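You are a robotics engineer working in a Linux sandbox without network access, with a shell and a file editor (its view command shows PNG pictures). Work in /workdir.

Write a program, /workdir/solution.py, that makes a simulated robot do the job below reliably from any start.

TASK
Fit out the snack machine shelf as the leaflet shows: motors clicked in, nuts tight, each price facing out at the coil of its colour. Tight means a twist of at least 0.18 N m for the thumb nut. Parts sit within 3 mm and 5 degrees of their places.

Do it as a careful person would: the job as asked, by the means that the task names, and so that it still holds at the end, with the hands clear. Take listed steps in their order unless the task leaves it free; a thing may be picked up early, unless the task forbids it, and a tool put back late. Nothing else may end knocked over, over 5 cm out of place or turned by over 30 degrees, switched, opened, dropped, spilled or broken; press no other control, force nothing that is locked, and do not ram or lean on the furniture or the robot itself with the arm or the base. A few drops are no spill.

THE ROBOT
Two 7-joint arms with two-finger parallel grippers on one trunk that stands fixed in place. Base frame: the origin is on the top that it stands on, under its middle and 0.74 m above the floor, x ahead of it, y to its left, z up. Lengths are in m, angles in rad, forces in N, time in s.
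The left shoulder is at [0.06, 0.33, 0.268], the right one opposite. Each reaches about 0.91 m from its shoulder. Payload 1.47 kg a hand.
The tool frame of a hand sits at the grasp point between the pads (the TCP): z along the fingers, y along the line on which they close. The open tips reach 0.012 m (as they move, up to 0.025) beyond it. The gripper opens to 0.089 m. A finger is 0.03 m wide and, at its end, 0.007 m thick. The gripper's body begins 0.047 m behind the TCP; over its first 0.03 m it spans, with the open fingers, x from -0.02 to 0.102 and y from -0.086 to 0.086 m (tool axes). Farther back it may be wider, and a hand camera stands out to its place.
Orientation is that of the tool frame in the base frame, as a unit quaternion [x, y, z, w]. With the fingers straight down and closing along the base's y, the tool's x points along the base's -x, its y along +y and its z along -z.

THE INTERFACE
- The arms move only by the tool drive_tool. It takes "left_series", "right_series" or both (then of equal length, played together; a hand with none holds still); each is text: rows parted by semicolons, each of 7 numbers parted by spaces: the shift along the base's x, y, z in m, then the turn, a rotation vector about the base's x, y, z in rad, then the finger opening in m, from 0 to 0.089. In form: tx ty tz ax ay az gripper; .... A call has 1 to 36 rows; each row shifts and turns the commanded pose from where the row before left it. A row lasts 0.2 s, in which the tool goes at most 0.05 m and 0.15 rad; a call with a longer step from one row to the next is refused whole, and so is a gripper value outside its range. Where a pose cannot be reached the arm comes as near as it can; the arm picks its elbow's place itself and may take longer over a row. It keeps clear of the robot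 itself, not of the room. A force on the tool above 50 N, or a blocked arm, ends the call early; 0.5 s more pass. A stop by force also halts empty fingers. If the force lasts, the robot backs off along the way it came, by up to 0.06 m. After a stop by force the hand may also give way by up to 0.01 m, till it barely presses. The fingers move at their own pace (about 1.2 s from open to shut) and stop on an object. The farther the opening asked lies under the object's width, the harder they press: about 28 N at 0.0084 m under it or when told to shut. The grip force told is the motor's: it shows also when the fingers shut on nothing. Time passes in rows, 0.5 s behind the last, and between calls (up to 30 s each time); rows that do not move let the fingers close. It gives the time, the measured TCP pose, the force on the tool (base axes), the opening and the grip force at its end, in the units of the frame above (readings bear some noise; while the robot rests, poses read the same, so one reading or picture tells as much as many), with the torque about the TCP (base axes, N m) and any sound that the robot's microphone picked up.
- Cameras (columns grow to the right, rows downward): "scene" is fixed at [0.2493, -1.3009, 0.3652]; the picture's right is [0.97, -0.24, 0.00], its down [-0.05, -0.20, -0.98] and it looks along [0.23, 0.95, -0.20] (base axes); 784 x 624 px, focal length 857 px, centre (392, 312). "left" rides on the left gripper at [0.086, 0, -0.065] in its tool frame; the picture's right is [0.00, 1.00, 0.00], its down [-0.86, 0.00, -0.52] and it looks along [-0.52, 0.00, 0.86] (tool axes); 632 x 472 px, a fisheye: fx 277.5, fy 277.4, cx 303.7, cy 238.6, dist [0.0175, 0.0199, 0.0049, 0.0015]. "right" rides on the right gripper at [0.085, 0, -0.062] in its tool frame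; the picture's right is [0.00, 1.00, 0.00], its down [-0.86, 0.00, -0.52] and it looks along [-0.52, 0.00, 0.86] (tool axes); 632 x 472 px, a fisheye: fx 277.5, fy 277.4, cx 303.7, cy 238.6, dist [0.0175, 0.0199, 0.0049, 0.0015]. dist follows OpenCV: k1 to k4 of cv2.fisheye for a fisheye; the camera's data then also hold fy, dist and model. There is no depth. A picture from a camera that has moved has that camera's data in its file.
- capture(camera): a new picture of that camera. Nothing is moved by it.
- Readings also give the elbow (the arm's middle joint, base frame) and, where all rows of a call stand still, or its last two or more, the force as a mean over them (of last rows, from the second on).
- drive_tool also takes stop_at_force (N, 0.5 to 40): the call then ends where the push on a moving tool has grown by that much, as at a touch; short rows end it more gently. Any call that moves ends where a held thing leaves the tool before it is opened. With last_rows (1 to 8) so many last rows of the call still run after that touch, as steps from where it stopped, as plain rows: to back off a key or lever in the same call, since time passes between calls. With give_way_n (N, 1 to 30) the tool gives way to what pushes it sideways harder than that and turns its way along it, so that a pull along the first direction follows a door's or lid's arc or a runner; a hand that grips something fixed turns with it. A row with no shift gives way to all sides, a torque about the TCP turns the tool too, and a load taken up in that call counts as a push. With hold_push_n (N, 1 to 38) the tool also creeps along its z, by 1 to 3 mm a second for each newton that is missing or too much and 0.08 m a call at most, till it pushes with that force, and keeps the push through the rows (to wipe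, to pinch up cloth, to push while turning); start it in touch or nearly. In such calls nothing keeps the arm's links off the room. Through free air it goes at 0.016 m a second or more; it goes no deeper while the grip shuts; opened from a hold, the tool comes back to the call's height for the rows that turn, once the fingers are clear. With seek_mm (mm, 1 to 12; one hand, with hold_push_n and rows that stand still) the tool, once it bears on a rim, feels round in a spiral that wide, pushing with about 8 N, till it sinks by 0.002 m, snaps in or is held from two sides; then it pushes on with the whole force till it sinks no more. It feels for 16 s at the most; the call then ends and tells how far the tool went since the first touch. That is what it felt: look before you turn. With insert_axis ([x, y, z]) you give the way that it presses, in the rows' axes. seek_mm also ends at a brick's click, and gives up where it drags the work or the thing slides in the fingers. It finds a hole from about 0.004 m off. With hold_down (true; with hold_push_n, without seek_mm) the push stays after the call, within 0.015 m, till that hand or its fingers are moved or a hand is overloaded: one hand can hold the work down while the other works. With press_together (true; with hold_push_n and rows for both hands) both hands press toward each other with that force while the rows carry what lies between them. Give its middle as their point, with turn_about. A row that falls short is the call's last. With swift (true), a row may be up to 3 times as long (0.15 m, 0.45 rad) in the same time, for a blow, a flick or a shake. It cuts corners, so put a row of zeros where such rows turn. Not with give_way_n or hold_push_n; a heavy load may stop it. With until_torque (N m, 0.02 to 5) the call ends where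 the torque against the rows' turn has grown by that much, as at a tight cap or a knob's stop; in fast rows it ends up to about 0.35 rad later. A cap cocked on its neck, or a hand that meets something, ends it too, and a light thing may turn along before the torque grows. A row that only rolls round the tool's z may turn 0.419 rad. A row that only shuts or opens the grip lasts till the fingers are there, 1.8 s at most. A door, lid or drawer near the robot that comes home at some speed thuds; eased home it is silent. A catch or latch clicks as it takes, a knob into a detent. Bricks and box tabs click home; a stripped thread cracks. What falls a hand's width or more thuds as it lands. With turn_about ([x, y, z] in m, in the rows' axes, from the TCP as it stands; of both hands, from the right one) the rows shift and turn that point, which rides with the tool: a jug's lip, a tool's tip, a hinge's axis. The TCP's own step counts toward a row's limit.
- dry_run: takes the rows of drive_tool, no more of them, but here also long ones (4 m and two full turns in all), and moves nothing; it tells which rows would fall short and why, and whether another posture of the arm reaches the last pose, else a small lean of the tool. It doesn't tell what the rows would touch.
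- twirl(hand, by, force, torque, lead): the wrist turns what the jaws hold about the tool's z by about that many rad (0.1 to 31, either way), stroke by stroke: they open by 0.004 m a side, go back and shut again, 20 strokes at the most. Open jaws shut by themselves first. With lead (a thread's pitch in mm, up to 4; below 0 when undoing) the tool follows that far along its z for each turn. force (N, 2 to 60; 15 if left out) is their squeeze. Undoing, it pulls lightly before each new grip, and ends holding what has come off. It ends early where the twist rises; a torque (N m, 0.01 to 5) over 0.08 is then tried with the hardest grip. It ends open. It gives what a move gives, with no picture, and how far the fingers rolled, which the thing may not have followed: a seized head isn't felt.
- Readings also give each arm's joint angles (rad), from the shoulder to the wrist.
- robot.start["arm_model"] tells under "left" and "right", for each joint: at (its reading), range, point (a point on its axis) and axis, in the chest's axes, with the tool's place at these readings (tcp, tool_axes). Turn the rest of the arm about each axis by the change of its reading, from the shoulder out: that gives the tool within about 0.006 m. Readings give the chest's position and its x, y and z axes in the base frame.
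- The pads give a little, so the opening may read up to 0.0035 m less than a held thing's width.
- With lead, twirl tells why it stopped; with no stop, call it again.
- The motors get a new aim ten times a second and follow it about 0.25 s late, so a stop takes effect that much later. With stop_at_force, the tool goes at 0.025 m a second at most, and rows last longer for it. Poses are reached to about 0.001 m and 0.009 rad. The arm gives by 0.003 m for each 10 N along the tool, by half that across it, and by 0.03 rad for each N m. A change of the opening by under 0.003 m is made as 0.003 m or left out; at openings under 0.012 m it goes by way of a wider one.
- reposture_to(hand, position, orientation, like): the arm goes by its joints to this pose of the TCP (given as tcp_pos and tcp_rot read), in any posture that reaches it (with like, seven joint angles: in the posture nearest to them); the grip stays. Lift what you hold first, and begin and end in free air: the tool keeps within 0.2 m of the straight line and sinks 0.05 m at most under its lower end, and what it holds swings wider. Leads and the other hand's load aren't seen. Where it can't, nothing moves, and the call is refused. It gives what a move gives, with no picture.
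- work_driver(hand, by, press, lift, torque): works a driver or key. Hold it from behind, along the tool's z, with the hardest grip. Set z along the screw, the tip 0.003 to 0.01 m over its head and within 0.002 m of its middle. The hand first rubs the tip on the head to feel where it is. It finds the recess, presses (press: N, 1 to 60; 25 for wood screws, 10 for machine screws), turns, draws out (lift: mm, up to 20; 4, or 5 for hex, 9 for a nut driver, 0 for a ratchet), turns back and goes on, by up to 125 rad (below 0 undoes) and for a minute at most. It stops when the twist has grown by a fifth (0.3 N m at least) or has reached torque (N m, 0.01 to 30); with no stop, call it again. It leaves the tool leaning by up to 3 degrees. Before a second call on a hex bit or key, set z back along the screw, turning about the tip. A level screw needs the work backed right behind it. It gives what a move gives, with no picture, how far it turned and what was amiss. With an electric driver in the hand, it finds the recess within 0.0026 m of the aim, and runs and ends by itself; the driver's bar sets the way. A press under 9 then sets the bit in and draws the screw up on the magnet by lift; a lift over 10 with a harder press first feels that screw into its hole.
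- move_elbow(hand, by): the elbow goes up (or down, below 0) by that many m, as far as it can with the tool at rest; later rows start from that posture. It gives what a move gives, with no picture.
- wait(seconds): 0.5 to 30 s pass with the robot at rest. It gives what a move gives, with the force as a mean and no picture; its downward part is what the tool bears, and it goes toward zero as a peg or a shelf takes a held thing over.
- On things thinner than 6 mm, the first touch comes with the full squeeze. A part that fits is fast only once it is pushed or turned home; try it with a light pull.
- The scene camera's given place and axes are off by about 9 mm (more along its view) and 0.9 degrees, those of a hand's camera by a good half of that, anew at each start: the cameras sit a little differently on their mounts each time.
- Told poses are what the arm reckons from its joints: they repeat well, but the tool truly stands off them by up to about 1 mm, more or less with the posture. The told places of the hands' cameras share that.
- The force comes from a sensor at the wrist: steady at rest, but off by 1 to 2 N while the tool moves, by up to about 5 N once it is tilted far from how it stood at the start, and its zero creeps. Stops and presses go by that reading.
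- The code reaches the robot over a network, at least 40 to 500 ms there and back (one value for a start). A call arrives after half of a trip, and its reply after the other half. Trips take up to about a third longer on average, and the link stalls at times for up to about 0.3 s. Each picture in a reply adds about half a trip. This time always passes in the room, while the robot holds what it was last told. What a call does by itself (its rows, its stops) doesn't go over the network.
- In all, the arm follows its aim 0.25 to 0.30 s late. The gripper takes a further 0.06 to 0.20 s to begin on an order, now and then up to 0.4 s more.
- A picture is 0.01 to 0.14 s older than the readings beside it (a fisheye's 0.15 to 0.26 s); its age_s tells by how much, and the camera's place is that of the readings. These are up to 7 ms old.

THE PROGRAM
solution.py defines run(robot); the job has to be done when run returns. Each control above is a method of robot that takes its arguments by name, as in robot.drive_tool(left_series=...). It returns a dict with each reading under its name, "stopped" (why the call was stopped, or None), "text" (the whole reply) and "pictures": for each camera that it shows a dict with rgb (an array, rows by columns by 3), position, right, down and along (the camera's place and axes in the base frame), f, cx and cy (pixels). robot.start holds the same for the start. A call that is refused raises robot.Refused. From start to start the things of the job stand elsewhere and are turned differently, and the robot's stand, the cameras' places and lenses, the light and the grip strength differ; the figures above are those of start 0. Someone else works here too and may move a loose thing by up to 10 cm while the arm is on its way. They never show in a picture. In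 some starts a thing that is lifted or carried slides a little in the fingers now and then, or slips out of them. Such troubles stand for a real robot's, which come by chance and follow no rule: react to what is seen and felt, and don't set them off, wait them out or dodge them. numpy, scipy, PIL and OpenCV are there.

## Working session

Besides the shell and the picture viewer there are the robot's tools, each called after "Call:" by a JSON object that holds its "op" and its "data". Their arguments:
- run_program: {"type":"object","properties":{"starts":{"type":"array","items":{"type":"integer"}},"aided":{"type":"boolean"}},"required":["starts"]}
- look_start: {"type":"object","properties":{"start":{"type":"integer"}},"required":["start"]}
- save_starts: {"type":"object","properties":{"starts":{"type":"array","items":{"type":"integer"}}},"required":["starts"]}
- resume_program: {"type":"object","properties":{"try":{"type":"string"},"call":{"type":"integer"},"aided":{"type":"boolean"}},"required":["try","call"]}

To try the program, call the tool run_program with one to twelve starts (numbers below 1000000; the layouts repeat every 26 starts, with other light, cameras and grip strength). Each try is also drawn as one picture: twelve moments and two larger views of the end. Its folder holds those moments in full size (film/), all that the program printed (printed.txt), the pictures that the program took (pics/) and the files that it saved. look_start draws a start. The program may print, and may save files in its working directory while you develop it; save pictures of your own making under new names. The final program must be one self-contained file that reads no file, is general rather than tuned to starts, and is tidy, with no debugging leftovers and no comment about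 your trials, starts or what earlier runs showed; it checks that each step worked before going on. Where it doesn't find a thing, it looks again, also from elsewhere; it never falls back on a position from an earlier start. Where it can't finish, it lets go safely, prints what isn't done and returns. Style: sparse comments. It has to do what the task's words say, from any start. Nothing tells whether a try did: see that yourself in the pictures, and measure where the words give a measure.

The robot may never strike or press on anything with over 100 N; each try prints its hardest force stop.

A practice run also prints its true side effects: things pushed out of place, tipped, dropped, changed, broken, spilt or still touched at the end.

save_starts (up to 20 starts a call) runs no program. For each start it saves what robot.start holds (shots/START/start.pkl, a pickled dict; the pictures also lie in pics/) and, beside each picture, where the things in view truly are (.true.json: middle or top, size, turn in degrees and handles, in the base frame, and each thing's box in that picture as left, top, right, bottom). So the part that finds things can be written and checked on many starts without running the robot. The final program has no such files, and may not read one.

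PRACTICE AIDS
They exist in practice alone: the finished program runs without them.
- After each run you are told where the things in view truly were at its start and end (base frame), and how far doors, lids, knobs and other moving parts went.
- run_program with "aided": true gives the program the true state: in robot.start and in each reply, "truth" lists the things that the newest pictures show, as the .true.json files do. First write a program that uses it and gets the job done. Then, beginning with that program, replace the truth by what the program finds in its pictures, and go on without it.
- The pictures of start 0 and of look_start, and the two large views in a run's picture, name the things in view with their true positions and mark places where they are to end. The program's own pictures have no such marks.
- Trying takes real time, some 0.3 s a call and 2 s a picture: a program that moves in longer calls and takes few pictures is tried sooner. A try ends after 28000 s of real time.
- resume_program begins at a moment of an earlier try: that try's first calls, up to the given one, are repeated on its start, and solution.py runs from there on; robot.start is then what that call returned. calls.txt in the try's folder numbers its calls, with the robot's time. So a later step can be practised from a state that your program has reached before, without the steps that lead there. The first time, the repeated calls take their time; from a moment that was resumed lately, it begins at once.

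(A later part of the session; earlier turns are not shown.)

Call:
{"op": "run_program", "data": {"starts": [104,105,106,107,108,109,110,111,112,128]}}

```text
start 104: the program ran to its end; ended at 1286 s after 486 calls; force stops 0; side effects: none; picture: runs/028_start104/film.png
truly, at the start (base frame, m): snack machine shelf middle [0.407, -0.161, 0.039], turned -46.0 degrees; lane divider middle [0.158, 0.264, 0.036], turned -58.0 degrees; lane divider middle [0.181, 0.227, 0.036], turned -58.0 degrees; red snack coil middle [0.222, 0.017, 0.028], turned -45.0 degrees; red price tag middle [0.481, -0.397, 0.021], turned -47.0 degrees; yellow snack coil middle [0.158, 0.072, 0.028], turned -42.0 degrees; yellow price tag middle [0.401, -0.472, 0.021], turned -47.0 degrees; green snack coil middle [0.3, -0.023, 0.028], turned -46.0 degrees; green price tag middle [0.441, -0.435, 0.021], turned -47.0 degrees; motor cover middle [0.818, -0.274, 0.011], turned 171.0 degrees; coil motor middle [0.302, -0.483, 0.02], turned 77.0 degrees; coil motor middle [0.495, -0.295, 0.029], turned -35.0 degrees; coil motor middle [0.59, -0.254, 0.02], turned 28.0 degrees; thumb nut middle [0.594, -0.448, 0.008], turned -162.0 degrees; thumb nut middle [0.622, -0.387, 0.008], turned -25.0 degrees; leaflet middle [0.524, 0.09, 0.133], turned -48.0 degrees
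truly, at the end (base frame, m): snack machine shelf middle [0.407, -0.161, 0.039], turned -46.0 degrees; lane divider middle [0.418, -0.201, 0.034], turned -46.0 degrees; lane divider middle [0.368, -0.148, 0.034], turned -46.0 degrees; red snack coil middle [0.354, -0.113, 0.034], turned -46.0 degrees; red price tag middle [0.271, -0.193, 0.026], turned -46.0 degrees; yellow snack coil middle [0.403, -0.165, 0.034], turned -46.0 degrees; yellow price tag middle [0.321, -0.244, 0.026], turned -46.0 degrees; green snack coil middle [0.453, -0.216, 0.034], turned -46.0 degrees; green price tag middle [0.37, -0.296, 0.026], turned -46.0 degrees; motor cover middle [0.481, -0.091, 0.074], turned 135.0 degrees; coil motor middle [0.528, -0.144, 0.035], turned -46.0 degrees; coil motor middle [0.428, -0.041, 0.035], turned -46.0 degrees; coil motor middle [0.478, -0.093, 0.035], turned -46.0 degrees; thumb nut middle [0.505, -0.116, 0.075], turned -171.0 degrees; thumb nut middle [0.455, -0.064, 0.075], turned -27.0 degrees; price tag holder middle [0.439, -0.435, 0.008], turned -47.0 degrees
thumb nut: stopped in row 9 (right hand): the held thing left the tool; the commanded pose is now the measured one
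All parts are fitted.

start 105: the program ran to its end; ended at 1381 s after 540 calls; force stops 0; side effects: none; picture: runs/028_start105/film.png
truly, at the start (base frame, m): snack machine shelf middle [0.367, -0.107, 0.039], turned -92.0 degrees; lane divider middle [0.395, 0.403, 0.036], turned -112.0 degrees; lane divider middle [0.378, 0.363, 0.036], turned -112.0 degrees; red snack coil middle [0.284, 0.169, 0.028], turned -92.0 degrees; red price tag middle [0.389, -0.409, 0.021], turned -93.0 degrees; yellow snack coil middle [0.411, 0.275, 0.028], turned -89.0 degrees; yellow price tag middle [0.279, -0.404, 0.021], turned -93.0 degrees; green snack coil middle [0.315, 0.073, 0.028], turned -91.0 degrees; green price tag middle [0.334, -0.406, 0.021], turned -93.0 degrees; motor cover middle [0.537, -0.443, 0.011], turned -159.0 degrees; coil motor middle [0.14, -0.163, 0.02], turned -48.0 degrees; coil motor middle [0.289, -0.299, 0.02], turned 19.0 degrees; coil motor middle [0.466, -0.304, 0.02], turned 2.0 degrees; thumb nut middle [0.267, -0.477, 0.008], turned -131.0 degrees; thumb nut middle [0.196, -0.497, 0.008], turned -137.0 degrees; leaflet middle [0.649, -0.031, 0.133], turned -89.0 degrees
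truly, at the end (base frame, m): snack machine shelf middle [0.366, -0.106, 0.039], turned -92.0 degrees; lane divider middle [0.345, -0.142, 0.034], turned -92.0 degrees; lane divider middle [0.348, -0.07, 0.034], turned -92.0 degrees; red snack coil middle [0.363, -0.035, 0.034], turned -92.0 degrees; red price tag middle [0.249, -0.031, 0.026], turned -92.0 degrees; yellow snack coil middle [0.36, -0.107, 0.034], turned -91.0 degrees; yellow price tag middle [0.245, -0.101, 0.026], turned -92.0 degrees; green snack coil middle [0.357, -0.179, 0.034], turned -91.0 degrees; green price tag middle [0.243, -0.174, 0.026], turned -92.0 degrees; motor cover middle [0.468, -0.111, 0.074], turned -92.0 degrees; coil motor middle [0.461, -0.182, 0.035], turned -93.0 degrees; coil motor middle [0.464, -0.11, 0.035], turned -92.0 degrees; coil motor middle [0.467, -0.038, 0.035], turned -92.0 degrees; thumb nut middle [0.469, -0.074, 0.075], turned -118.0 degrees; thumb nut middle [0.466, -0.146, 0.075], turned -126.0 degrees; price tag holder middle [0.335, -0.406, 0.008], turned -93.0 degrees
thumb nut: the nut does not get tight
All parts are fitted.

start 106: the program ran to its end; ended at 1622 s after 663 calls; force stops 0; side effects: none; picture: runs/028_start106/film.png
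truly, at the start (base frame, m): snack machine shelf middle [0.388, -0.215, 0.039], turned -96.0 degrees; lane divider middle [0.491, 0.297, 0.036], turned -104.0 degrees; lane divider middle [0.48, 0.254, 0.036], turned -104.0 degrees; red snack coil middle [0.402, 0.06, 0.028], turned -88.0 degrees; red price tag middle [0.385, -0.521, 0.021], turned -113.0 degrees; yellow snack coil middle [0.455, 0.153, 0.028], turned -81.0 degrees; yellow price tag middle [0.283, -0.479, 0.021], turned -113.0 degrees; green snack coil middle [0.329, -0.03, 0.028], turned -94.0 degrees; green price tag middle [0.334, -0.5, 0.021], turned -113.0 degrees; motor cover middle [0.492, -0.574, 0.011], turned 110.0 degrees; coil motor middle [0.181, -0.442, 0.02], turned 167.0 degrees; coil motor middle [0.302, -0.4, 0.029], turned -76.0 degrees; coil motor middle [0.534, -0.401, 0.02], turned -68.0 degrees; thumb nut middle [0.277, -0.653, 0.008], turned -128.0 degrees; thumb nut middle [0.322, -0.597, 0.008], turned 56.0 degrees; leaflet middle [0.654, -0.137, 0.133], turned -94.0 degrees
truly, at the end (base frame, m): snack machine shelf middle [0.388, -0.215, 0.039], turned -96.0 degrees; lane divider middle [0.366, -0.249, 0.034], turned -96.0 degrees; lane divider middle [0.373, -0.178, 0.034], turned -96.0 degrees; red snack coil middle [0.391, -0.142, 0.034], turned -97.0 degrees; red price tag middle [0.277, -0.13, 0.026], turned -96.0 degrees; yellow snack coil middle [0.383, -0.215, 0.034], turned -96.0 degrees; yellow price tag middle [0.269, -0.202, 0.026], turned -96.0 degrees; green snack coil middle [0.377, -0.285, 0.034], turned -96.0 degrees; green price tag middle [0.261, -0.274, 0.026], turned -96.0 degrees; motor cover middle [0.49, -0.227, 0.074], turned 84.0 degrees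; coil motor middle [0.479, -0.297, 0.035], turned -96.0 degrees; coil motor middle [0.494, -0.154, 0.035], turned -96.0 degrees; coil motor middle [0.486, -0.226, 0.035], turned -96.0 degrees; thumb nut middle [0.494, -0.19, 0.075], turned 65.0 degrees; price tag holder middle [0.334, -0.5, 0.008], turned -113.0 degrees; divider rack middle [0.486, 0.275, 0.011], turned -104.0 degrees
motor: it does not go in
motor: stopped in row 24 (left hand): the held thing left the tool; the commanded pose is now the measured one
motor: stopped in row 21 (left hand): the arm was blocked (forearm on something outside); the commanded pose is now the measured one
motor: stopped (left hand): the held thing left the tool; the commanded pose is now the measured one
All parts are fitted.

start 107: the program ran to its end; ended at 1483 s after 538 calls; force stops 0; side effects: none; picture: runs/028_start107/film.png
truly, at the start (base frame, m): snack machine shelf middle [0.425, -0.127, 0.039], turned -42.0 degrees; lane divider middle [0.072, 0.184, 0.036], turned -64.0 degrees; lane divider middle [0.091, 0.144, 0.036], turned -64.0 degrees; red snack coil middle [0.215, 0.008, 0.028], turned -45.0 degrees; red price tag middle [0.693, -0.347, 0.021], turned -60.0 degrees; yellow snack coil middle [0.155, 0.064, 0.028], turned -44.0 degrees; yellow price tag middle [0.598, -0.402, 0.021], turned -60.0 degrees; green snack coil middle [0.282, -0.043, 0.028], turned -45.0 degrees; green price tag middle [0.645, -0.375, 0.021], turned -60.0 degrees; motor cover middle [0.829, -0.237, 0.011], turned -106.0 degrees; coil motor middle [0.269, -0.432, 0.02], turned 159.0 degrees; coil motor middle [0.284, -0.332, 0.02], turned 141.0 degrees; coil motor middle [0.594, -0.226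, 0.02], turned -42.0 degrees; thumb nut middle [0.403, -0.455, 0.008], turned -97.0 degrees; thumb nut middle [0.571, -0.532, 0.008], turned 94.0 degrees; leaflet middle [0.593, 0.051, 0.133], turned -45.0 degrees
truly, at the end (base frame, m): snack machine shelf middle [0.425, -0.127, 0.039], turned -42.0 degrees; lane divider middle [0.439, -0.165, 0.034], turned -42.0 degrees; lane divider middle [0.386, -0.117, 0.034], turned -42.0 degrees; red snack coil middle [0.369, -0.083, 0.034], turned -42.0 degrees; red price tag middle [0.292, -0.167, 0.026], turned -42.0 degrees; yellow snack coil middle [0.422, -0.131, 0.034], turned -42.0 degrees; yellow price tag middle [0.345, -0.216, 0.026], turned -42.0 degrees; green snack coil middle [0.475, -0.178, 0.034], turned -42.0 degrees; green price tag middle [0.398, -0.264, 0.026], turned -42.0 degrees; motor cover middle [0.495, -0.052, 0.074], turned -41.0 degrees; coil motor middle [0.545, -0.102, 0.035], turned -42.0 degrees; coil motor middle [0.491, -0.054, 0.035], turned -42.0 degrees; coil motor middle [0.438, -0.006, 0.035], turned -42.0 degrees; thumb nut middle [0.467, -0.027, 0.075], turned -19.0 degrees; thumb nut middle [0.52, -0.076, 0.075], turned 97.0 degrees; price tag holder middle [0.645, -0.375, 0.008], turned -60.0 degrees
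motor: something has moved
thumb nut: stopped in row 8 (right hand): the held thing left the tool; the commanded pose is now the measured one
All parts are fitted.

start 108: the program ran to its end; ended at 1360 s after 529 calls; force stops 0; side effects: none; picture: runs/028_start108/film.png
truly, at the start (base frame, m): snack machine shelf middle [0.368, -0.127, 0.039], turned -45.0 degrees; lane divider middle [-0.02, 0.192, 0.036], turned -68.0 degrees; lane divider middle [-0.004, 0.151, 0.036], turned -68.0 degrees; red snack coil middle [0.149, 0.01, 0.028], turned -44.0 degrees; red price tag middle [0.617, -0.324, 0.021], turned -67.0 degrees; yellow snack coil middle [0.127, 0.114, 0.028], turned -50.0 degrees; yellow price tag middle [0.516, -0.367, 0.021], turned -67.0 degrees; green snack coil middle [0.302, 0.053, 0.028], turned -43.0 degrees; green price tag middle [0.567, -0.345, 0.021], turned -67.0 degrees; motor cover middle [0.73, -0.166, 0.011], turned -127.0 degrees; coil motor middle [0.293, -0.34, 0.02], turned 103.0 degrees; coil motor middle [0.423, -0.315, 0.02], turned -129.0 degrees; coil motor middle [0.585, -0.171, 0.02], turned 23.0 degrees; thumb nut middle [0.345, -0.453, 0.008], turned -94.0 degrees; thumb nut middle [0.513, -0.473, 0.008], turned -157.0 degrees; leaflet middle [0.57, 0.093, 0.133], turned -46.0 degrees
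truly, at the end (base frame, m): snack machine shelf middle [0.368, -0.127, 0.039], turned -45.0 degrees; lane divider middle [0.38, -0.167, 0.034], turned -45.0 degrees; lane divider middle [0.329, -0.115, 0.034], turned -45.0 degrees; red snack coil middle [0.314, -0.08, 0.034], turned -45.0 degrees; red price tag middle [0.232, -0.161, 0.026], turned -45.0 degrees; yellow snack coil middle [0.365, -0.132, 0.034], turned -44.0 degrees; yellow price tag middle [0.283, -0.212, 0.026], turned -45.0 degrees; green snack coil middle [0.415, -0.182, 0.034], turned -45.0 degrees; green price tag middle [0.334, -0.263, 0.026], turned -45.0 degrees; motor cover middle [0.441, -0.055, 0.074], turned -45.0 degrees; coil motor middle [0.488, -0.109, 0.035], turned -45.0 degrees; coil motor middle [0.437, -0.058, 0.035], turned -46.0 degrees; coil motor middle [0.387, -0.007, 0.035], turned -45.0 degrees; thumb nut middle [0.415, -0.03, 0.075], turned -91.0 degrees; thumb nut middle [0.465, -0.081, 0.075], turned -145.0 degrees; price tag holder middle [0.567, -0.345, 0.008], turned -67.0 degrees
All parts are fitted.

start 109: the program ran to its end; ended at 1510 s after 607 calls; force stops 0; side effects: none; picture: runs/028_start109/film.png
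truly, at the start (base frame, m): snack machine shelf middle [0.419, -0.147, 0.039], turned -41.0 degrees; lane divider middle [0.116, 0.197, 0.036], turned -45.0 degrees; lane divider middle [0.147, 0.166, 0.036], turned -45.0 degrees; red snack coil middle [0.222, 0.017, 0.028], turned -45.0 degrees; red price tag middle [0.487, -0.413, 0.021], turned -52.0 degrees; yellow snack coil middle [0.201, 0.102, 0.028], turned -44.0 degrees; yellow price tag middle [0.401, -0.481, 0.021], turned -52.0 degrees; green snack coil middle [0.297, -0.021, 0.028], turned -39.0 degrees; green price tag middle [0.444, -0.447, 0.021], turned -52.0 degrees; motor cover middle [0.719, -0.266, 0.011], turned 39.0 degrees; coil motor middle [0.36, -0.383, 0.02], turned -44.0 degrees; coil motor middle [0.502, -0.319, 0.02], turned -150.0 degrees; coil motor middle [0.597, -0.251, 0.029], turned -33.0 degrees; thumb nut middle [0.56, -0.378, 0.008], turned -107.0 degrees; thumb nut middle [0.766, -0.35, 0.008], turned -120.0 degrees; price tag holder middle [0.444, -0.447, 0.008], turned -52.0 degrees
truly, at the end (base frame, m): snack machine shelf middle [0.419, -0.147, 0.039], turned -41.0 degrees; lane divider middle [0.434, -0.185, 0.034], turned -41.0 degrees; lane divider middle [0.38, -0.138, 0.034], turned -41.0 degrees; red snack coil middle [0.362, -0.103, 0.034], turned -41.0 degrees; red price tag middle [0.286, -0.19, 0.026], turned -41.0 degrees; yellow snack coil middle [0.415, -0.15, 0.034], turned -41.0 degrees; yellow price tag middle [0.34, -0.237, 0.026], turned -41.0 degrees; green snack coil middle [0.471, -0.197, 0.034], turned -41.0 degrees; green price tag middle [0.394, -0.285, 0.026], turned -41.0 degrees; motor cover middle [0.487, -0.07, 0.074], turned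 139.0 degrees; coil motor middle [0.538, -0.12, 0.036], turned -42.0 degrees; coil motor middle [0.484, -0.073, 0.035], turned -41.0 degrees; coil motor middle [0.43, -0.025, 0.035], turned -41.0 degrees; thumb nut middle [0.459, -0.046, 0.075], turned -71.0 degrees; thumb nut middle [0.513, -0.094, 0.075], turned -72.0 degrees; price tag holder middle [0.444, -0.446, 0.008], turned -52.0 degrees
motor: the grasp missed
motor: stopped in row 7 (right hand): the held thing left the tool; the commanded pose is now the measured one
red coil: stopped in row 5 (right hand): the held thing left the tool; the commanded pose is now the measured one
green coil: something has moved
All parts are fitted.

start 110: the program ran to its end; ended at 1343 s after 513 calls; force stops 0; side effects: none; picture: runs/028_start110/film.png
truly, at the start (base frame, m): snack machine shelf middle [0.431, -0.143, 0.039], turned 139.0 degrees; lane divider middle [0.109, 0.214, 0.036], turned -49.0 degrees; lane divider middle [0.137, 0.181, 0.036], turned -49.0 degrees; red snack coil middle [0.222, 0.017, 0.028], turned -45.0 degrees; red price tag middle [0.654, -0.383, 0.021], turned -60.0 degrees; yellow snack coil middle [0.165, 0.08, 0.028], turned -49.0 degrees; yellow price tag middle [0.559, -0.438, 0.021], turned -60.0 degrees; green snack coil middle [0.313, -0.015, 0.028], turned -51.0 degrees; green price tag middle [0.607, -0.41, 0.021], turned -60.0 degrees; motor cover middle [0.702, -0.238, 0.011], turned -41.0 degrees; coil motor middle [0.354, -0.349, 0.02], turned 99.0 degrees; coil motor middle [0.478, -0.368, 0.02], turned 138.0 degrees; coil motor middle [0.608, -0.262, 0.02], turned -167.0 degrees; thumb nut middle [0.457, -0.449, 0.008], turned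 -94.0 degrees; thumb nut middle [0.779, -0.4, 0.008], turned 130.0 degrees; leaflet middle [0.618, 0.052, 0.133], turned -45.0 degrees
truly, at the end (base frame, m): snack machine shelf middle [0.431, -0.144, 0.039], turned 139.0 degrees; lane divider middle [0.417, -0.105, 0.034], turned 139.0 degrees; lane divider middle [0.471, -0.153, 0.034], turned 139.0 degrees; red snack coil middle [0.489, -0.187, 0.034], turned 139.0 degrees; red price tag middle [0.564, -0.101, 0.026], turned 139.0 degrees; yellow snack coil middle [0.434, -0.139, 0.034], turned 139.0 degrees; yellow price tag middle [0.51, -0.054, 0.026], turned 139.0 degrees; green snack coil middle [0.381, -0.093, 0.034], turned 138.0 degrees; green price tag middle [0.456, -0.006, 0.026], turned 139.0 degrees; motor cover middle [0.362, -0.221, 0.074], turned -41.0 degrees; coil motor middle [0.42, -0.265, 0.035], turned 138.0 degrees; coil motor middle [0.366, -0.218, 0.035], turned 139.0 degrees; coil motor middle [0.312, -0.17, 0.035], turned 139.0 degrees; thumb nut middle [0.391, -0.244, 0.075], turned -49.0 degrees; thumb nut middle [0.336, -0.197, 0.075], turned 166.0 degrees; leaflet middle [0.618, 0.052, 0.133], turned -45.0 degrees
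All parts are fitted.

start 111: the program ran to its end; ended at 1318 s after 536 calls; force stops 0; side effects: none; picture: runs/028_start111/film.png
truly, at the start (base frame, m): snack machine shelf middle [0.327, -0.095, 0.039], turned -45.0 degrees; lane divider middle [-0.07, 0.169, 0.036], turned -46.0 degrees; lane divider middle [-0.039, 0.137, 0.036], turned -46.0 degrees; red snack coil middle [0.144, 0.085, 0.028], turned -38.0 degrees; red price tag middle [0.461, -0.379, 0.021], turned -54.0 degrees; yellow snack coil middle [0.077, 0.151, 0.028], turned -48.0 degrees; yellow price tag middle [0.372, -0.443, 0.021], turned -54.0 degrees; green snack coil middle [0.217, 0.034, 0.028], turned -46.0 degrees; green price tag middle [0.416, -0.411, 0.021], turned -54.0 degrees; motor cover middle [0.676, -0.246, 0.011], turned -57.0 degrees; coil motor middle [0.222, -0.383, 0.02], turned -101.0 degrees; coil motor middle [0.383, -0.281, 0.02], turned 49.0 degrees; coil motor middle [0.474, -0.229, 0.029], turned -37.0 degrees; thumb nut middle [0.498, -0.449, 0.008], turned -171.0 degrees; thumb nut middle [0.544, -0.353, 0.008], turned 97.0 degrees; leaflet middle [0.537, 0.119, 0.133], turned -45.0 degrees
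truly, at the end (base frame, m): snack machine shelf middle [0.327, -0.095, 0.039], turned -45.0 degrees; lane divider middle [0.34, -0.134, 0.034], turned -45.0 degrees; lane divider middle [0.289, -0.083, 0.034], turned -45.0 degrees; red snack coil middle [0.272, -0.049, 0.034], turned -45.0 degrees; red price tag middle [0.192, -0.13, 0.026], turned -45.0 degrees; yellow snack coil middle [0.324, -0.1, 0.034], turned -44.0 degrees; yellow price tag middle [0.243, -0.18, 0.026], turned -45.0 degrees; green snack coil middle [0.375, -0.149, 0.034], turned -45.0 degrees; green price tag middle [0.294, -0.231, 0.026], turned -45.0 degrees; motor cover middle [0.401, -0.023, 0.074], turned -45.0 degrees; coil motor middle [0.448, -0.076, 0.035], turned -44.0 degrees; coil motor middle [0.397, -0.026, 0.035], turned -45.0 degrees; coil motor middle [0.346, 0.025, 0.035], turned -45.0 degrees; thumb nut middle [0.425, -0.048, 0.075], turned -173.0 degrees; thumb nut middle [0.374, 0.002, 0.075], turned 142.0 degrees; price tag holder middle [0.416, -0.411, 0.008], turned -54.0 degrees
thumb nut: stopped in row 13 (right hand): the held thing left the tool; the commanded pose is now the measured one
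All parts are fitted.

start 112: the program ran to its end; ended at 1180 s after 482 calls; force stops 0; side effects: none; picture: runs/028_start112/film.png
truly, at the start (base frame, m): snack machine shelf middle [0.392, -0.303, 0.039], turned -94.0 degrees; lane divider middle [0.497, 0.173, 0.036], turned -116.0 degrees; lane divider middle [0.477, 0.134, 0.036], turned -116.0 degrees; red snack coil middle [0.428, -0.033, 0.028], turned 92.0 degrees; red price tag middle [0.386, -0.587, 0.021], turned -90.0 degrees; yellow snack coil middle [0.398, 0.045, 0.028], turned -90.0 degrees; yellow price tag middle [0.276, -0.586, 0.021], turned -90.0 degrees; green snack coil middle [0.397, -0.111, 0.028], turned -89.0 degrees; green price tag middle [0.331, -0.586, 0.021], turned -90.0 degrees; motor cover middle [0.483, -0.549, 0.011], turned 90.0 degrees; coil motor middle [0.136, -0.459, 0.02], turned 20.0 degrees; coil motor middle [0.342, -0.445, 0.02], turned 12.0 degrees; coil motor middle [0.421, -0.513, 0.029], turned -90.0 degrees; thumb nut middle [0.201, -0.517, 0.008], turned -25.0 degrees; thumb nut middle [0.244, -0.468, 0.008], turned -155.0 degrees; divider rack middle [0.487, 0.154, 0.011], turned -116.0 degrees
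truly, at the end (base frame, m): snack machine shelf middle [0.392, -0.304, 0.039], turned -94.0 degrees; lane divider middle [0.371, -0.339, 0.034], turned -94.0 degrees; lane divider middle [0.376, -0.267, 0.034], turned -94.0 degrees; red snack coil middle [0.392, -0.231, 0.034], turned -94.0 degrees; red price tag middle [0.277, -0.224, 0.026], turned -94.0 degrees; yellow snack coil middle [0.387, -0.303, 0.034], turned -94.0 degrees; yellow price tag middle [0.273, -0.295, 0.026], turned -94.0 degrees; green snack coil middle [0.383, -0.376, 0.034], turned -94.0 degrees; green price tag middle [0.268, -0.367, 0.026], turned -94.0 degrees; motor cover middle [0.495, -0.311, 0.074], turned 86.0 degrees; coil motor middle [0.486, -0.382, 0.035], turned -94.0 degrees; coil motor middle [0.491, -0.31, 0.035], turned -94.0 degrees; coil motor middle [0.495, -0.238, 0.035], turned -94.0 degrees; thumb nut middle [0.492, -0.346, 0.075], turned -9.0 degrees; thumb nut middle [0.496, -0.274, 0.075], turned -78.0 degrees; price tag holder middle [0.331, -0.586, 0.008], turned -90.0 degrees
All parts are fitted.

start 128: the program ran to its end; ended at 1394 s after 556 calls; force stops 0; side effects: none; picture: runs/028_start128/film.png
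truly, at the start (base frame, m): snack machine shelf middle [0.339, -0.294, 0.039], turned -88.0 degrees; lane divider middle [0.434, 0.2, 0.036], turned -70.0 degrees; lane divider middle [0.449, 0.159, 0.036], turned -70.0 degrees; red snack coil middle [0.369, -0.045, 0.028], turned -90.0 degrees; red price tag middle [0.441, -0.583, 0.021], turned -102.0 degrees; yellow snack coil middle [0.395, 0.046, 0.028], turned -98.0 degrees; yellow price tag middle [0.333, -0.561, 0.021], turned -102.0 degrees; green snack coil middle [0.361, -0.121, 0.028], turned -92.0 degrees; green price tag middle [0.387, -0.572, 0.021], turned -102.0 degrees; motor cover middle [0.537, -0.668, 0.011], turned -76.0 degrees; coil motor middle [0.206, -0.505, 0.02], turned -94.0 degrees; coil motor middle [0.358, -0.475, 0.02], turned -120.0 degrees; coil motor middle [0.474, -0.485, 0.02], turned 103.0 degrees; thumb nut middle [0.12, -0.454, 0.008], turned 109.0 degrees; thumb nut middle [0.407, -0.667, 0.008], turned -179.0 degrees; leaflet middle [0.657, -0.234, 0.133], turned -86.0 degrees
truly, at the end (base frame, m): snack machine shelf middle [0.339, -0.294, 0.039], turned -88.0 degrees; lane divider middle [0.322, -0.331, 0.034], turned -88.0 degrees; lane divider middle [0.319, -0.259, 0.034], turned -88.0 degrees; red snack coil middle [0.332, -0.222, 0.034], turned -88.0 degrees; red price tag middle [0.217, -0.226, 0.026], turned -88.0 degrees; yellow snack coil middle [0.334, -0.295, 0.034], turned -88.0 degrees; yellow price tag middle [0.219, -0.299, 0.026], turned -88.0 degrees; green snack coil middle [0.337, -0.368, 0.034], turned -87.0 degrees; green price tag middle [0.222, -0.371, 0.026], turned -88.0 degrees; motor cover middle [0.441, -0.292, 0.074], turned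 -88.0 degrees; coil motor middle [0.44, -0.363, 0.035], turned -88.0 degrees; coil motor middle [0.437, -0.291, 0.036], turned -88.0 degrees; coil motor middle [0.435, -0.219, 0.035], turned -89.0 degrees; thumb nut middle [0.442, -0.327, 0.075], turned 38.0 degrees; thumb nut middle [0.439, -0.255, 0.075], turned 176.0 degrees; price tag holder middle [0.388, -0.572, 0.008], turned -102.0 degrees
All parts are fitted.
```

```bash
cd /workdir; ls runs/028_start106 runs/028_start106/film; ls runs/028_start106/pics | wc -l; ls runs/028_start106/pics | head -5; cat runs/028_start106/printed.txt; sed -n '150,330p' runs/028_start106/calls.txt | awk '{printf "%s:%s:%s ",$1,$2,substr($4,1,3)}'
```

```text
runs/028_start106:
calls.txt
film
film.png
pics
printed.txt
solution.py

runs/028_start106/film:
00_0s.png
01_37s.png
02_80s.png
03_174s.png
04_247s.png
05_367s.png
06_518s.png
07_712s.png
08_930s.png
09_1196s.png
10_1413s.png
11_1622s.png
160
000_left.json
000_left.png
000_right.json
000_right.png
000_scene.json
motor: it does not go in
motor: stopped in row 24 (left hand): the held thing left the tool; the commanded pose is now the measured one
motor: stopped in row 21 (left hand): the arm was blocked (forearm on something outside); the commanded pose is now the measured one
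motor: stopped (left hand): the held thing left the tool; the commanded pose is now the measured one
All parts are fitted.
150:301.9:dri 151:303.2:dri 152:328.4:rep 153:330.9:rep 154:333.5:rep 155:334.8:dri 156:336.0:wai 157:336.2:cap 158:337.5:dri 159:341.4:dri 160:344.8:dri 161:347.0:dri 162:348.6:dri 163:351.2:dri 164:353.4:rep 165:355.6:rep 166:356.7:dri 167:357.9:wai 168:358.1:cap 169:359.4:dri 170:360.7:dri 171:363.7:dri 172:365.0:dri 173:367.1:dri 174:368.1:dri 175:371.2:rep 176:372.7:dri 177:373.9:wai 178:374.1:cap 179:375.4:dri 180:379.4:dri 181:382.9:dri 182:384.4:dri 183:385.9:dri 184:392.8:dri 185:394.1:wai 186:394.3:cap 187:395.6:dri 188:398.1:dri 189:401.2:dri 190:403.1:dri 191:404.0:dri 192:406.5:dri 193:407.4:dri 194:408.7:dri 195:410.9:dri 196:412.0:dri 197:418.5:rep 198:420.5:rep 199:422.8:dri 200:424.0:wai 201:424.2:cap 202:425.4:dri 203:429.3:dri 204:432.4:dri 205:434.5:dri 206:435.8:dri 207:436.9:dri 208:438.6:rep 209:441.0:rep 210:442.9:dri 211:444.1:wai 212:444.3:cap 213:445.7:dri 214:447.7:rep 215:449.6:rep 216:450.7:dri 217:451.6:dri 218:455.6:dri 219:458.9:dri 220:460.4:dri 221:461.7:dri 222:464.1:dri 223:465.0:dri 224:468.3:rep 225:470.6:rep 226:472.5:dri 227:474.4:rep 228:476.1:rep 229:477.9:rep 230:479.7:rep 231:480.9:dri 232:482.8:rep 233:484.4:rep 234:486.1:dri 235:487.3:wai 236:487.5:cap 237:490.7:rep 238:491.8:dri 239:493.0:wai 240:493.2:cap 241:494.6:dri 242:497.1:dri 243:500.3:dri 244:502.2:dri 245:503.6:dri 246:506.3:dri 247:508.2:dri 248:511.4:dri 249:513.3:dri 250:515.2:dri 251:517.5:rep 252:518.6:dri 253:519.8:wai 254:520.0:cap 255:523.2:rep 256:524.3:dri 257:525.5:wai 258:525.7:cap 259:527.1:dri 260:529.6:dri 261:532.7:dri 262:534.6:dri 263:535.9:dri 264:538.7:dri 265:540.4:dri 266:543.5:dri 267:545.5:dri 268:547.5:dri 269:550.0:rep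 270:551.1:dri 271:552.3:wai 272:552.5:cap 273:555.7:rep 274:556.8:dri 275:558.0:wai 276:558.2:cap 277:559.7:dri 278:562.2:dri 279:565.6:dri 280:567.5:dri 281:568.8:dri 282:571.6:dri 283:573.3:dri 284:576.4:dri 285:578.4:dri 286:580.3:dri 287:582.6:rep 288:583.8:dri 289:585.0:wai 290:585.1:cap 291:588.3:rep 292:589.4:dri 293:590.6:wai 294:590.8:cap 295:592.2:dri 296:594.8:dri 297:598.0:dri 298:599.9:dri 299:601.3:dri 300:604.0:dri 301:605.7:dri 302:608.9:dri 303:610.8:dri 304:612.7:dri 305:615.0:rep 306:616.2:dri 307:617.4:wai 308:617.5:cap 309:621.0:rep 310:622.1:dri 311:623.3:wai 312:623.5:cap 313:624.9:dri 314:627.4:dri 315:630.7:dri 316:632.7:dri 317:634.0:dri 318:636.7:dri 319:638.5:dri 320:641.6:dri 321:643.5:dri 322:645.5:dri 323:647.1:wai 324:653.1:dri 325:654.8:wai 326:655.9:dri 327:659.0:dri 328:660.2:wai 329:660.4:cap 330:663.4:rep 
```

View /workdir/runs/028_start106/film.png

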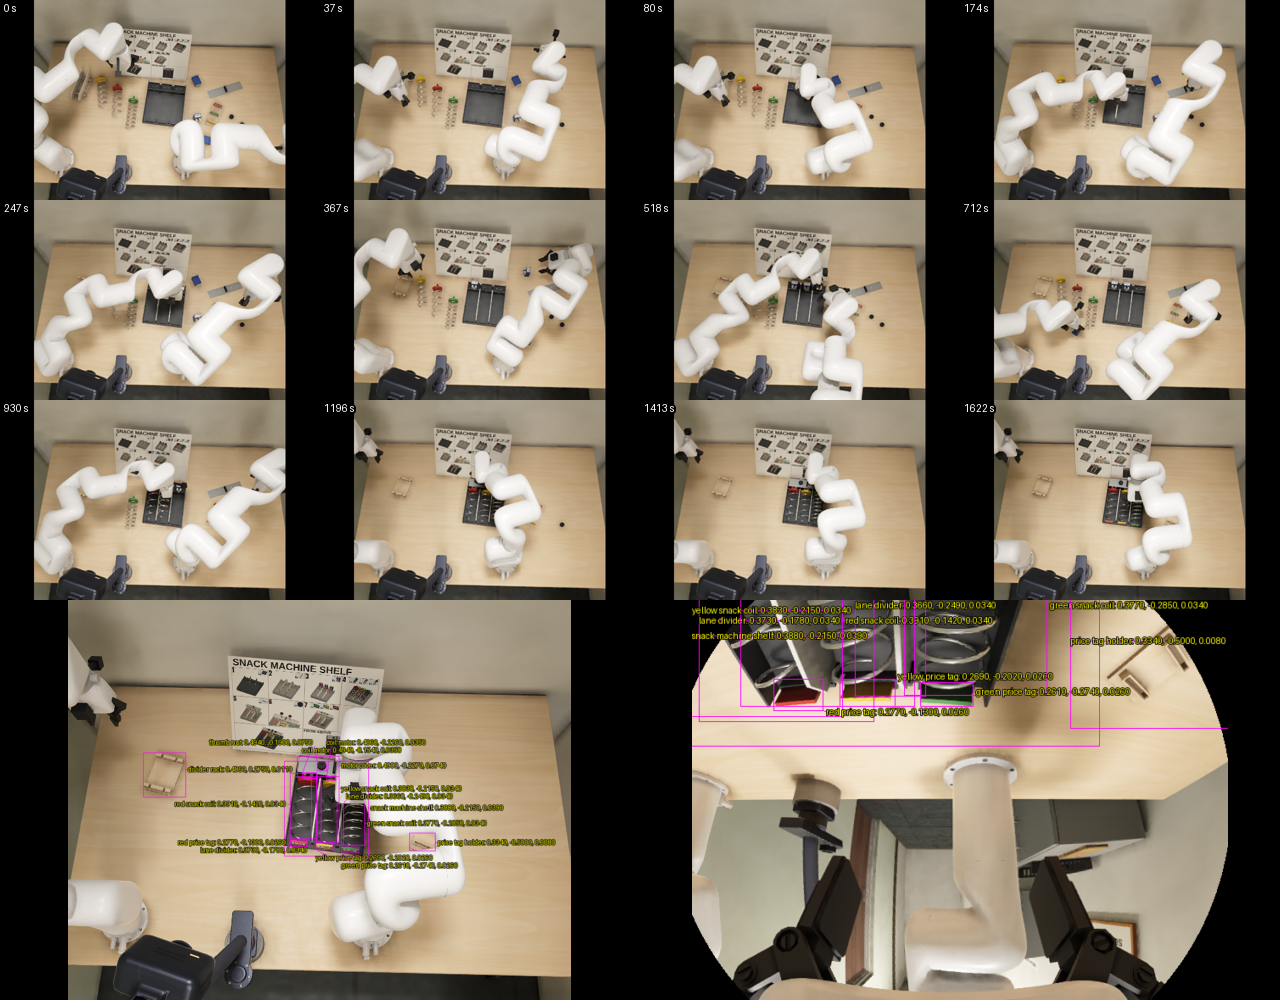

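```bash
cd /workdir; sed -n '323,420p' runs/028_start106/calls.txt | awk '{printf "%s:%s:%s ",$1,$2,substr($4,1,3)}'; echo; ls runs/028_start106/pics/*.png | xargs -n1 basename | tr '\n' ' '; cat runs/028_start106/pics/030_*.json | head -50 | tr -d '\n '; cat dev/tile.py
```

```text
323:647.1:wai 324:653.1:dri 325:654.8:wai 326:655.9:dri 327:659.0:dri 328:660.2:wai 329:660.4:cap 330:663.4:rep 331:664.5:dri 332:665.7:wai 333:665.9:cap 334:672.5:rep 335:674.2:dri 336:675.4:wai 337:675.6:cap 338:676.8:dri 339:680.7:dri 340:684.2:dri 341:686.5:dri 342:688.0:dri 343:694.8:dri 344:696.5:wai 345:698.3:rep 346:700.0:rep 347:701.3:dri 348:702.5:wai 349:702.7:cap 350:704.0:dri 351:705.7:dri 352:709.0:dri 353:710.3:dri 354:712.5:dri 355:713.4:dri 356:719.5:rep 357:722.2:rep 358:723.3:dri 359:724.5:wai 360:724.7:cap 361:725.9:dri 362:729.8:dri 363:733.1:dri 364:734.9:dri 365:736.2:dri 366:737.8:dri 367:739.5:rep 368:741.2:wai 369:742.3:dri 370:745.6:dri 371:746.8:wai 372:747.0:cap 373:751.1:rep 374:753.8:rep 375:754.9:dri 376:756.1:wai 377:756.3:cap 378:774.1:rep 379:775.8:dri 380:777.0:wai 381:777.2:cap 382:778.4:dri 383:782.3:dri 384:785.6:dri 385:787.4:dri 386:788.7:dri 387:789.9:dri 388:792.4:rep 389:794.9:rep 390:796.0:dri 391:797.2:wai 392:797.4:cap 393:798.6:dri 394:799.9:dri 395:802.8:dri 396:804.1:dri 397:806.2:dri 398:807.2:dri 399:811.2:rep 400:812.3:dri 401:814.1:rep 402:815.8:rep 403:817.6:rep 404:819.3:dri 405:820.5:wai 406:820.7:cap 407:822.1:dri 408:826.0:dri 409:829.5:dri 410:831.1:dri 411:832.4:dri 412:837.7:dri 413:838.9:wai 414:839.1:cap 415:840.3:dri 416:842.9:dri 417:845.7:dri 418:847.6:dri 419:848.6:dri 420:851.1:dri 
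000_left.png 000_right.png 000_scene.png 008_right.png 014_left.png 019_left.png 024_left.png 028_left.png 033_right.png 038_right.png 043_right.png 049_right.png 057_right.png 063_right.png 075_left.png 082_left.png 088_left.png 094_left.png 104_left.png 120_right.png 129_left.png 139_left.png 155_right.png 159_right.png 171_right.png 187_right.png 199_right.png 210_right.png 219_right.png 235_right.png 247_right.png 272_right.png 277_left.png 292_right.png 296_left.png 311_right.png 315_left.png 330_right.png 334_left.png 349_right.png 353_left.png 371_left.png 375_left.png 380_left.png 392_left.png 404_left.png 416_left.png 422_left.png 426_left.png 438_left.png 452_right.png 461_right.png 476_right.png 485_right.png 493_right.png 501_left.png 510_left.png 518_left.png 527_right.png 535_right.png 544_right.png 549_right.png 557_right.png 566_right.png 571_right.png 579_right.png 601_right.png 607_right.png 615_right.png 635_right.png 639_right.png 648_right.png 659_right.png 665_right.png 676_right.png 688_right.png 693_right.png 699_right.png 710_right.png 720_right.png import sys,cv2,numpy as np,glob,pickle
t=[]
for a in sys.argv[1:]:
    if ':' in a: run,a=a.split(':')
    fs=sorted(glob.glob(f'/workdir/runs/{run}/v[0-9]*.pkl'),key=lambda f:abs(int(f[-8:-4])-int(a)))
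    im=cv2.imdecode(pickle.load(open(fs[0],'rb'))['png'],1)[...,::-1].copy(); cv2.putText(im,run[-7:]+' '+fs[0][-8:-4],(5,20),0,.6,(0,0,255),2); t.append(im)
n=3 if len(t)>4 else 2
while len(t)%n: t.append(t[0]*0)
cv2.imwrite('/workdir/v/a.png',np.vstack([np.hstack(t[i:i+n]) for i in range(0,len(t),n)]))cat: 'runs/028_start106/pics/030_*.json': No such file or directory
```

```bash
cd /workdir; cat > dev/ptile.py <<'EOF'
import sys,cv2,numpy as np,glob,json
t=[]
for a in sys.argv[1:]:
    if ':' in a: run,a=a.split(':')
    f=glob.glob(f'/workdir/runs/{run}/pics/{int(a):03d}_*.png')[0]
    im=cv2.imread(f); j=json.load(open(f[:-4]+'.json')); print(f[-14:],np.round(j['position'],3),np.round(j['along'],2),np.round(j['right'],2))
    cv2.putText(im,f[-13:-4],(5,20),0,.6,(0,0,255),2); t.append(im)
n=3 if len(t)>4 else 2
while len(t)%n: t.append(t[0]*0)
cv2.imwrite('/workdir/v/a.png',np.vstack([np.hstack(t[i:i+n]) for i in range(0,len(t),n)]))
EOF
python3 dev/ptile.py 028_start106:247 272 277 353 371 375 380 392 404 416 422 659
```

```text
/247_right.png [ 0.45  -0.194  0.25 ] [-0.13  0.99  0.  ] [-0.97 -0.12 -0.21]
/272_right.png [ 0.286 -0.377  0.208] [ 0.86  0.36 -0.37] [-0.38  0.92 -0.  ]
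s/277_left.png [ 0.497 -0.196  0.176] [-0.07 -0.68 -0.73] [ 0.99 -0.1   0.  ]
s/353_left.png [ 0.497 -0.194  0.172] [-0.07 -0.71 -0.7 ] [ 0.99 -0.1  -0.  ]
s/371_left.png [0.318 0.023 0.191] [-0.72  0.3  -0.63] [-0.38 -0.92 -0.  ]
s/375_left.png [ 0.184 -0.053  0.145] [ 0.3   0.72 -0.63] [-0.92  0.38 -0.  ]
s/380_left.png [0.303 0.011 0.189] [-0.46  0.25 -0.85] [-0.48 -0.88  0.  ]
s/392_left.png [0.303 0.011 0.139] [-0.45  0.25 -0.86] [-0.48 -0.88  0.  ]
s/404_left.png [0.152 0.095 0.189] [ 0.45 -0.25 -0.86] [ 0.49  0.87 -0.  ]
s/416_left.png [0.19  0.043 0.248] [ 0.23  0.09 -0.97] [-0.37  0.93 -0.  ]
s/422_left.png [0.29  0.105 0.145] [-0.72 -0.3  -0.62] [ 0.38 -0.92 -0.  ]
/659_right.png [ 0.141 -0.074  0.113] [ 0.86 -0.35 -0.37] [0.38 0.92 0.  ]
```

View /workdir/v/a.png

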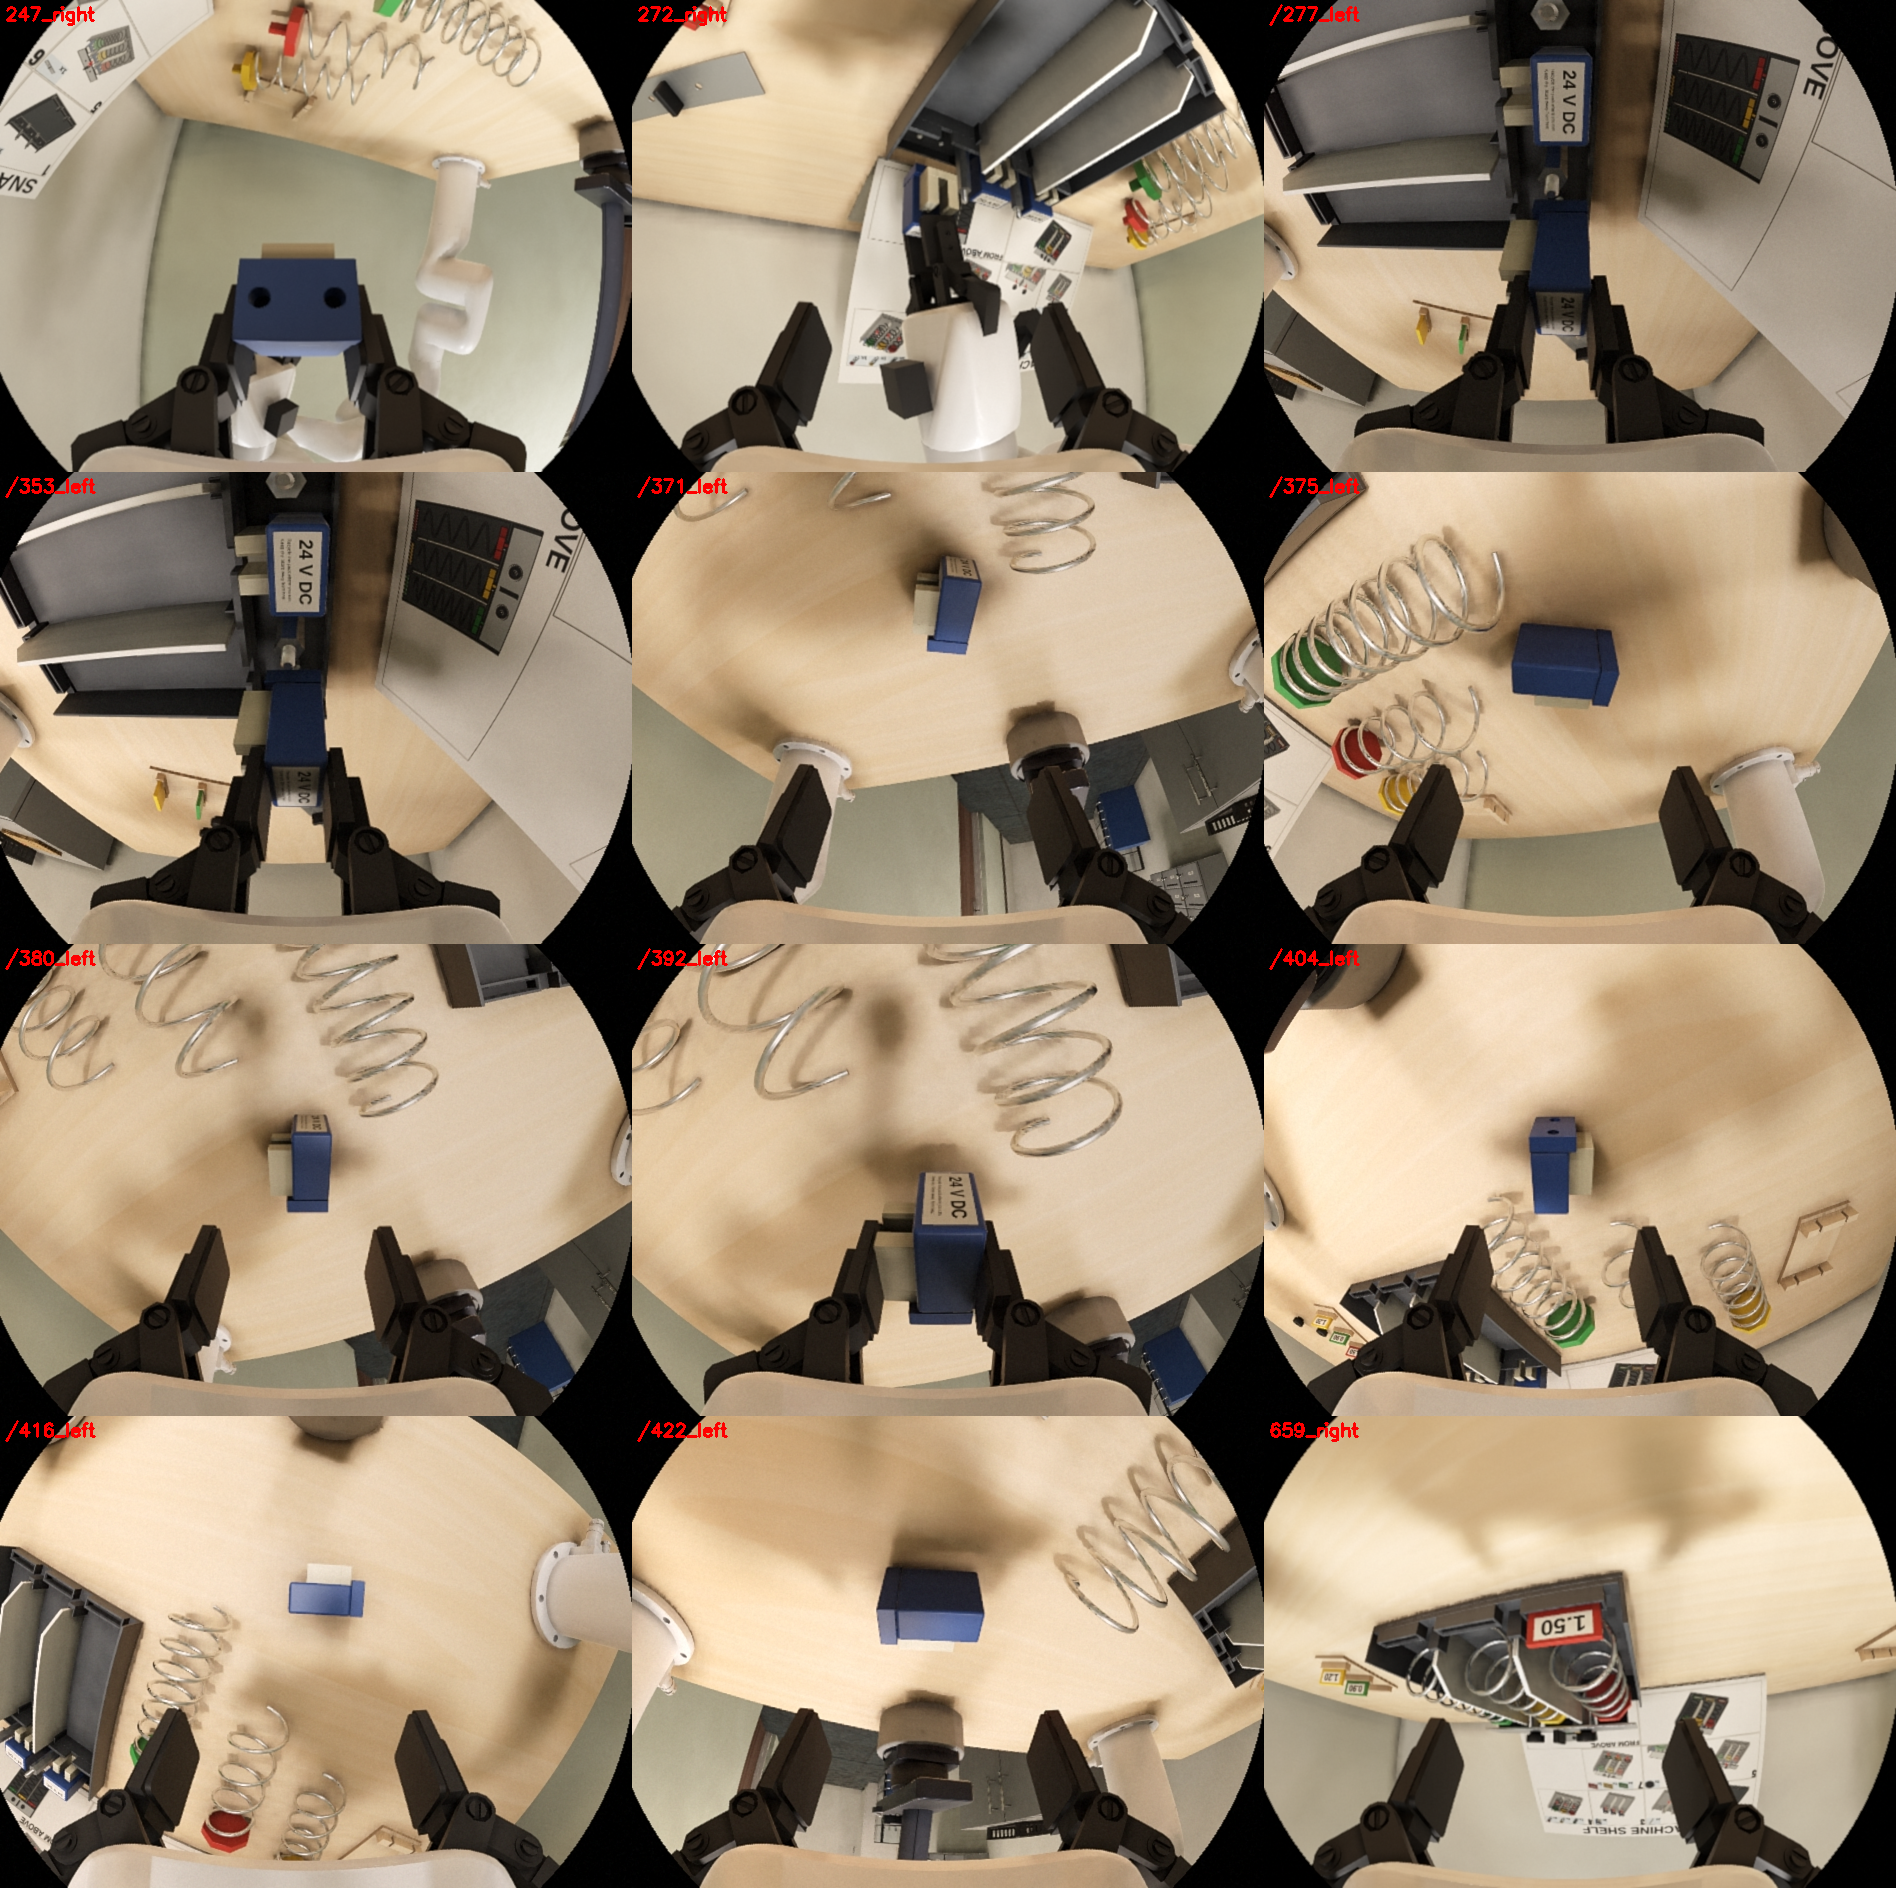

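```bash
cd /workdir; cp solution.py /tmp/final_028.py; cat > solution.py <<'EOF'
import pickle
def run(robot):
    s = {k: v for k, v in robot.start.items() if k != 'pictures'}
    pickle.dump(s, open('state.pkl', 'wb'))
    print({k: v for k, v in s.items() if k.startswith('left') or k in ('stopped', 'right_joint angles', 'right_tcp_pos')})
    robot.capture(camera='scene'); robot.capture(camera='left'); robot.capture(camera='right')
EOF
```

```text
(no output)
```

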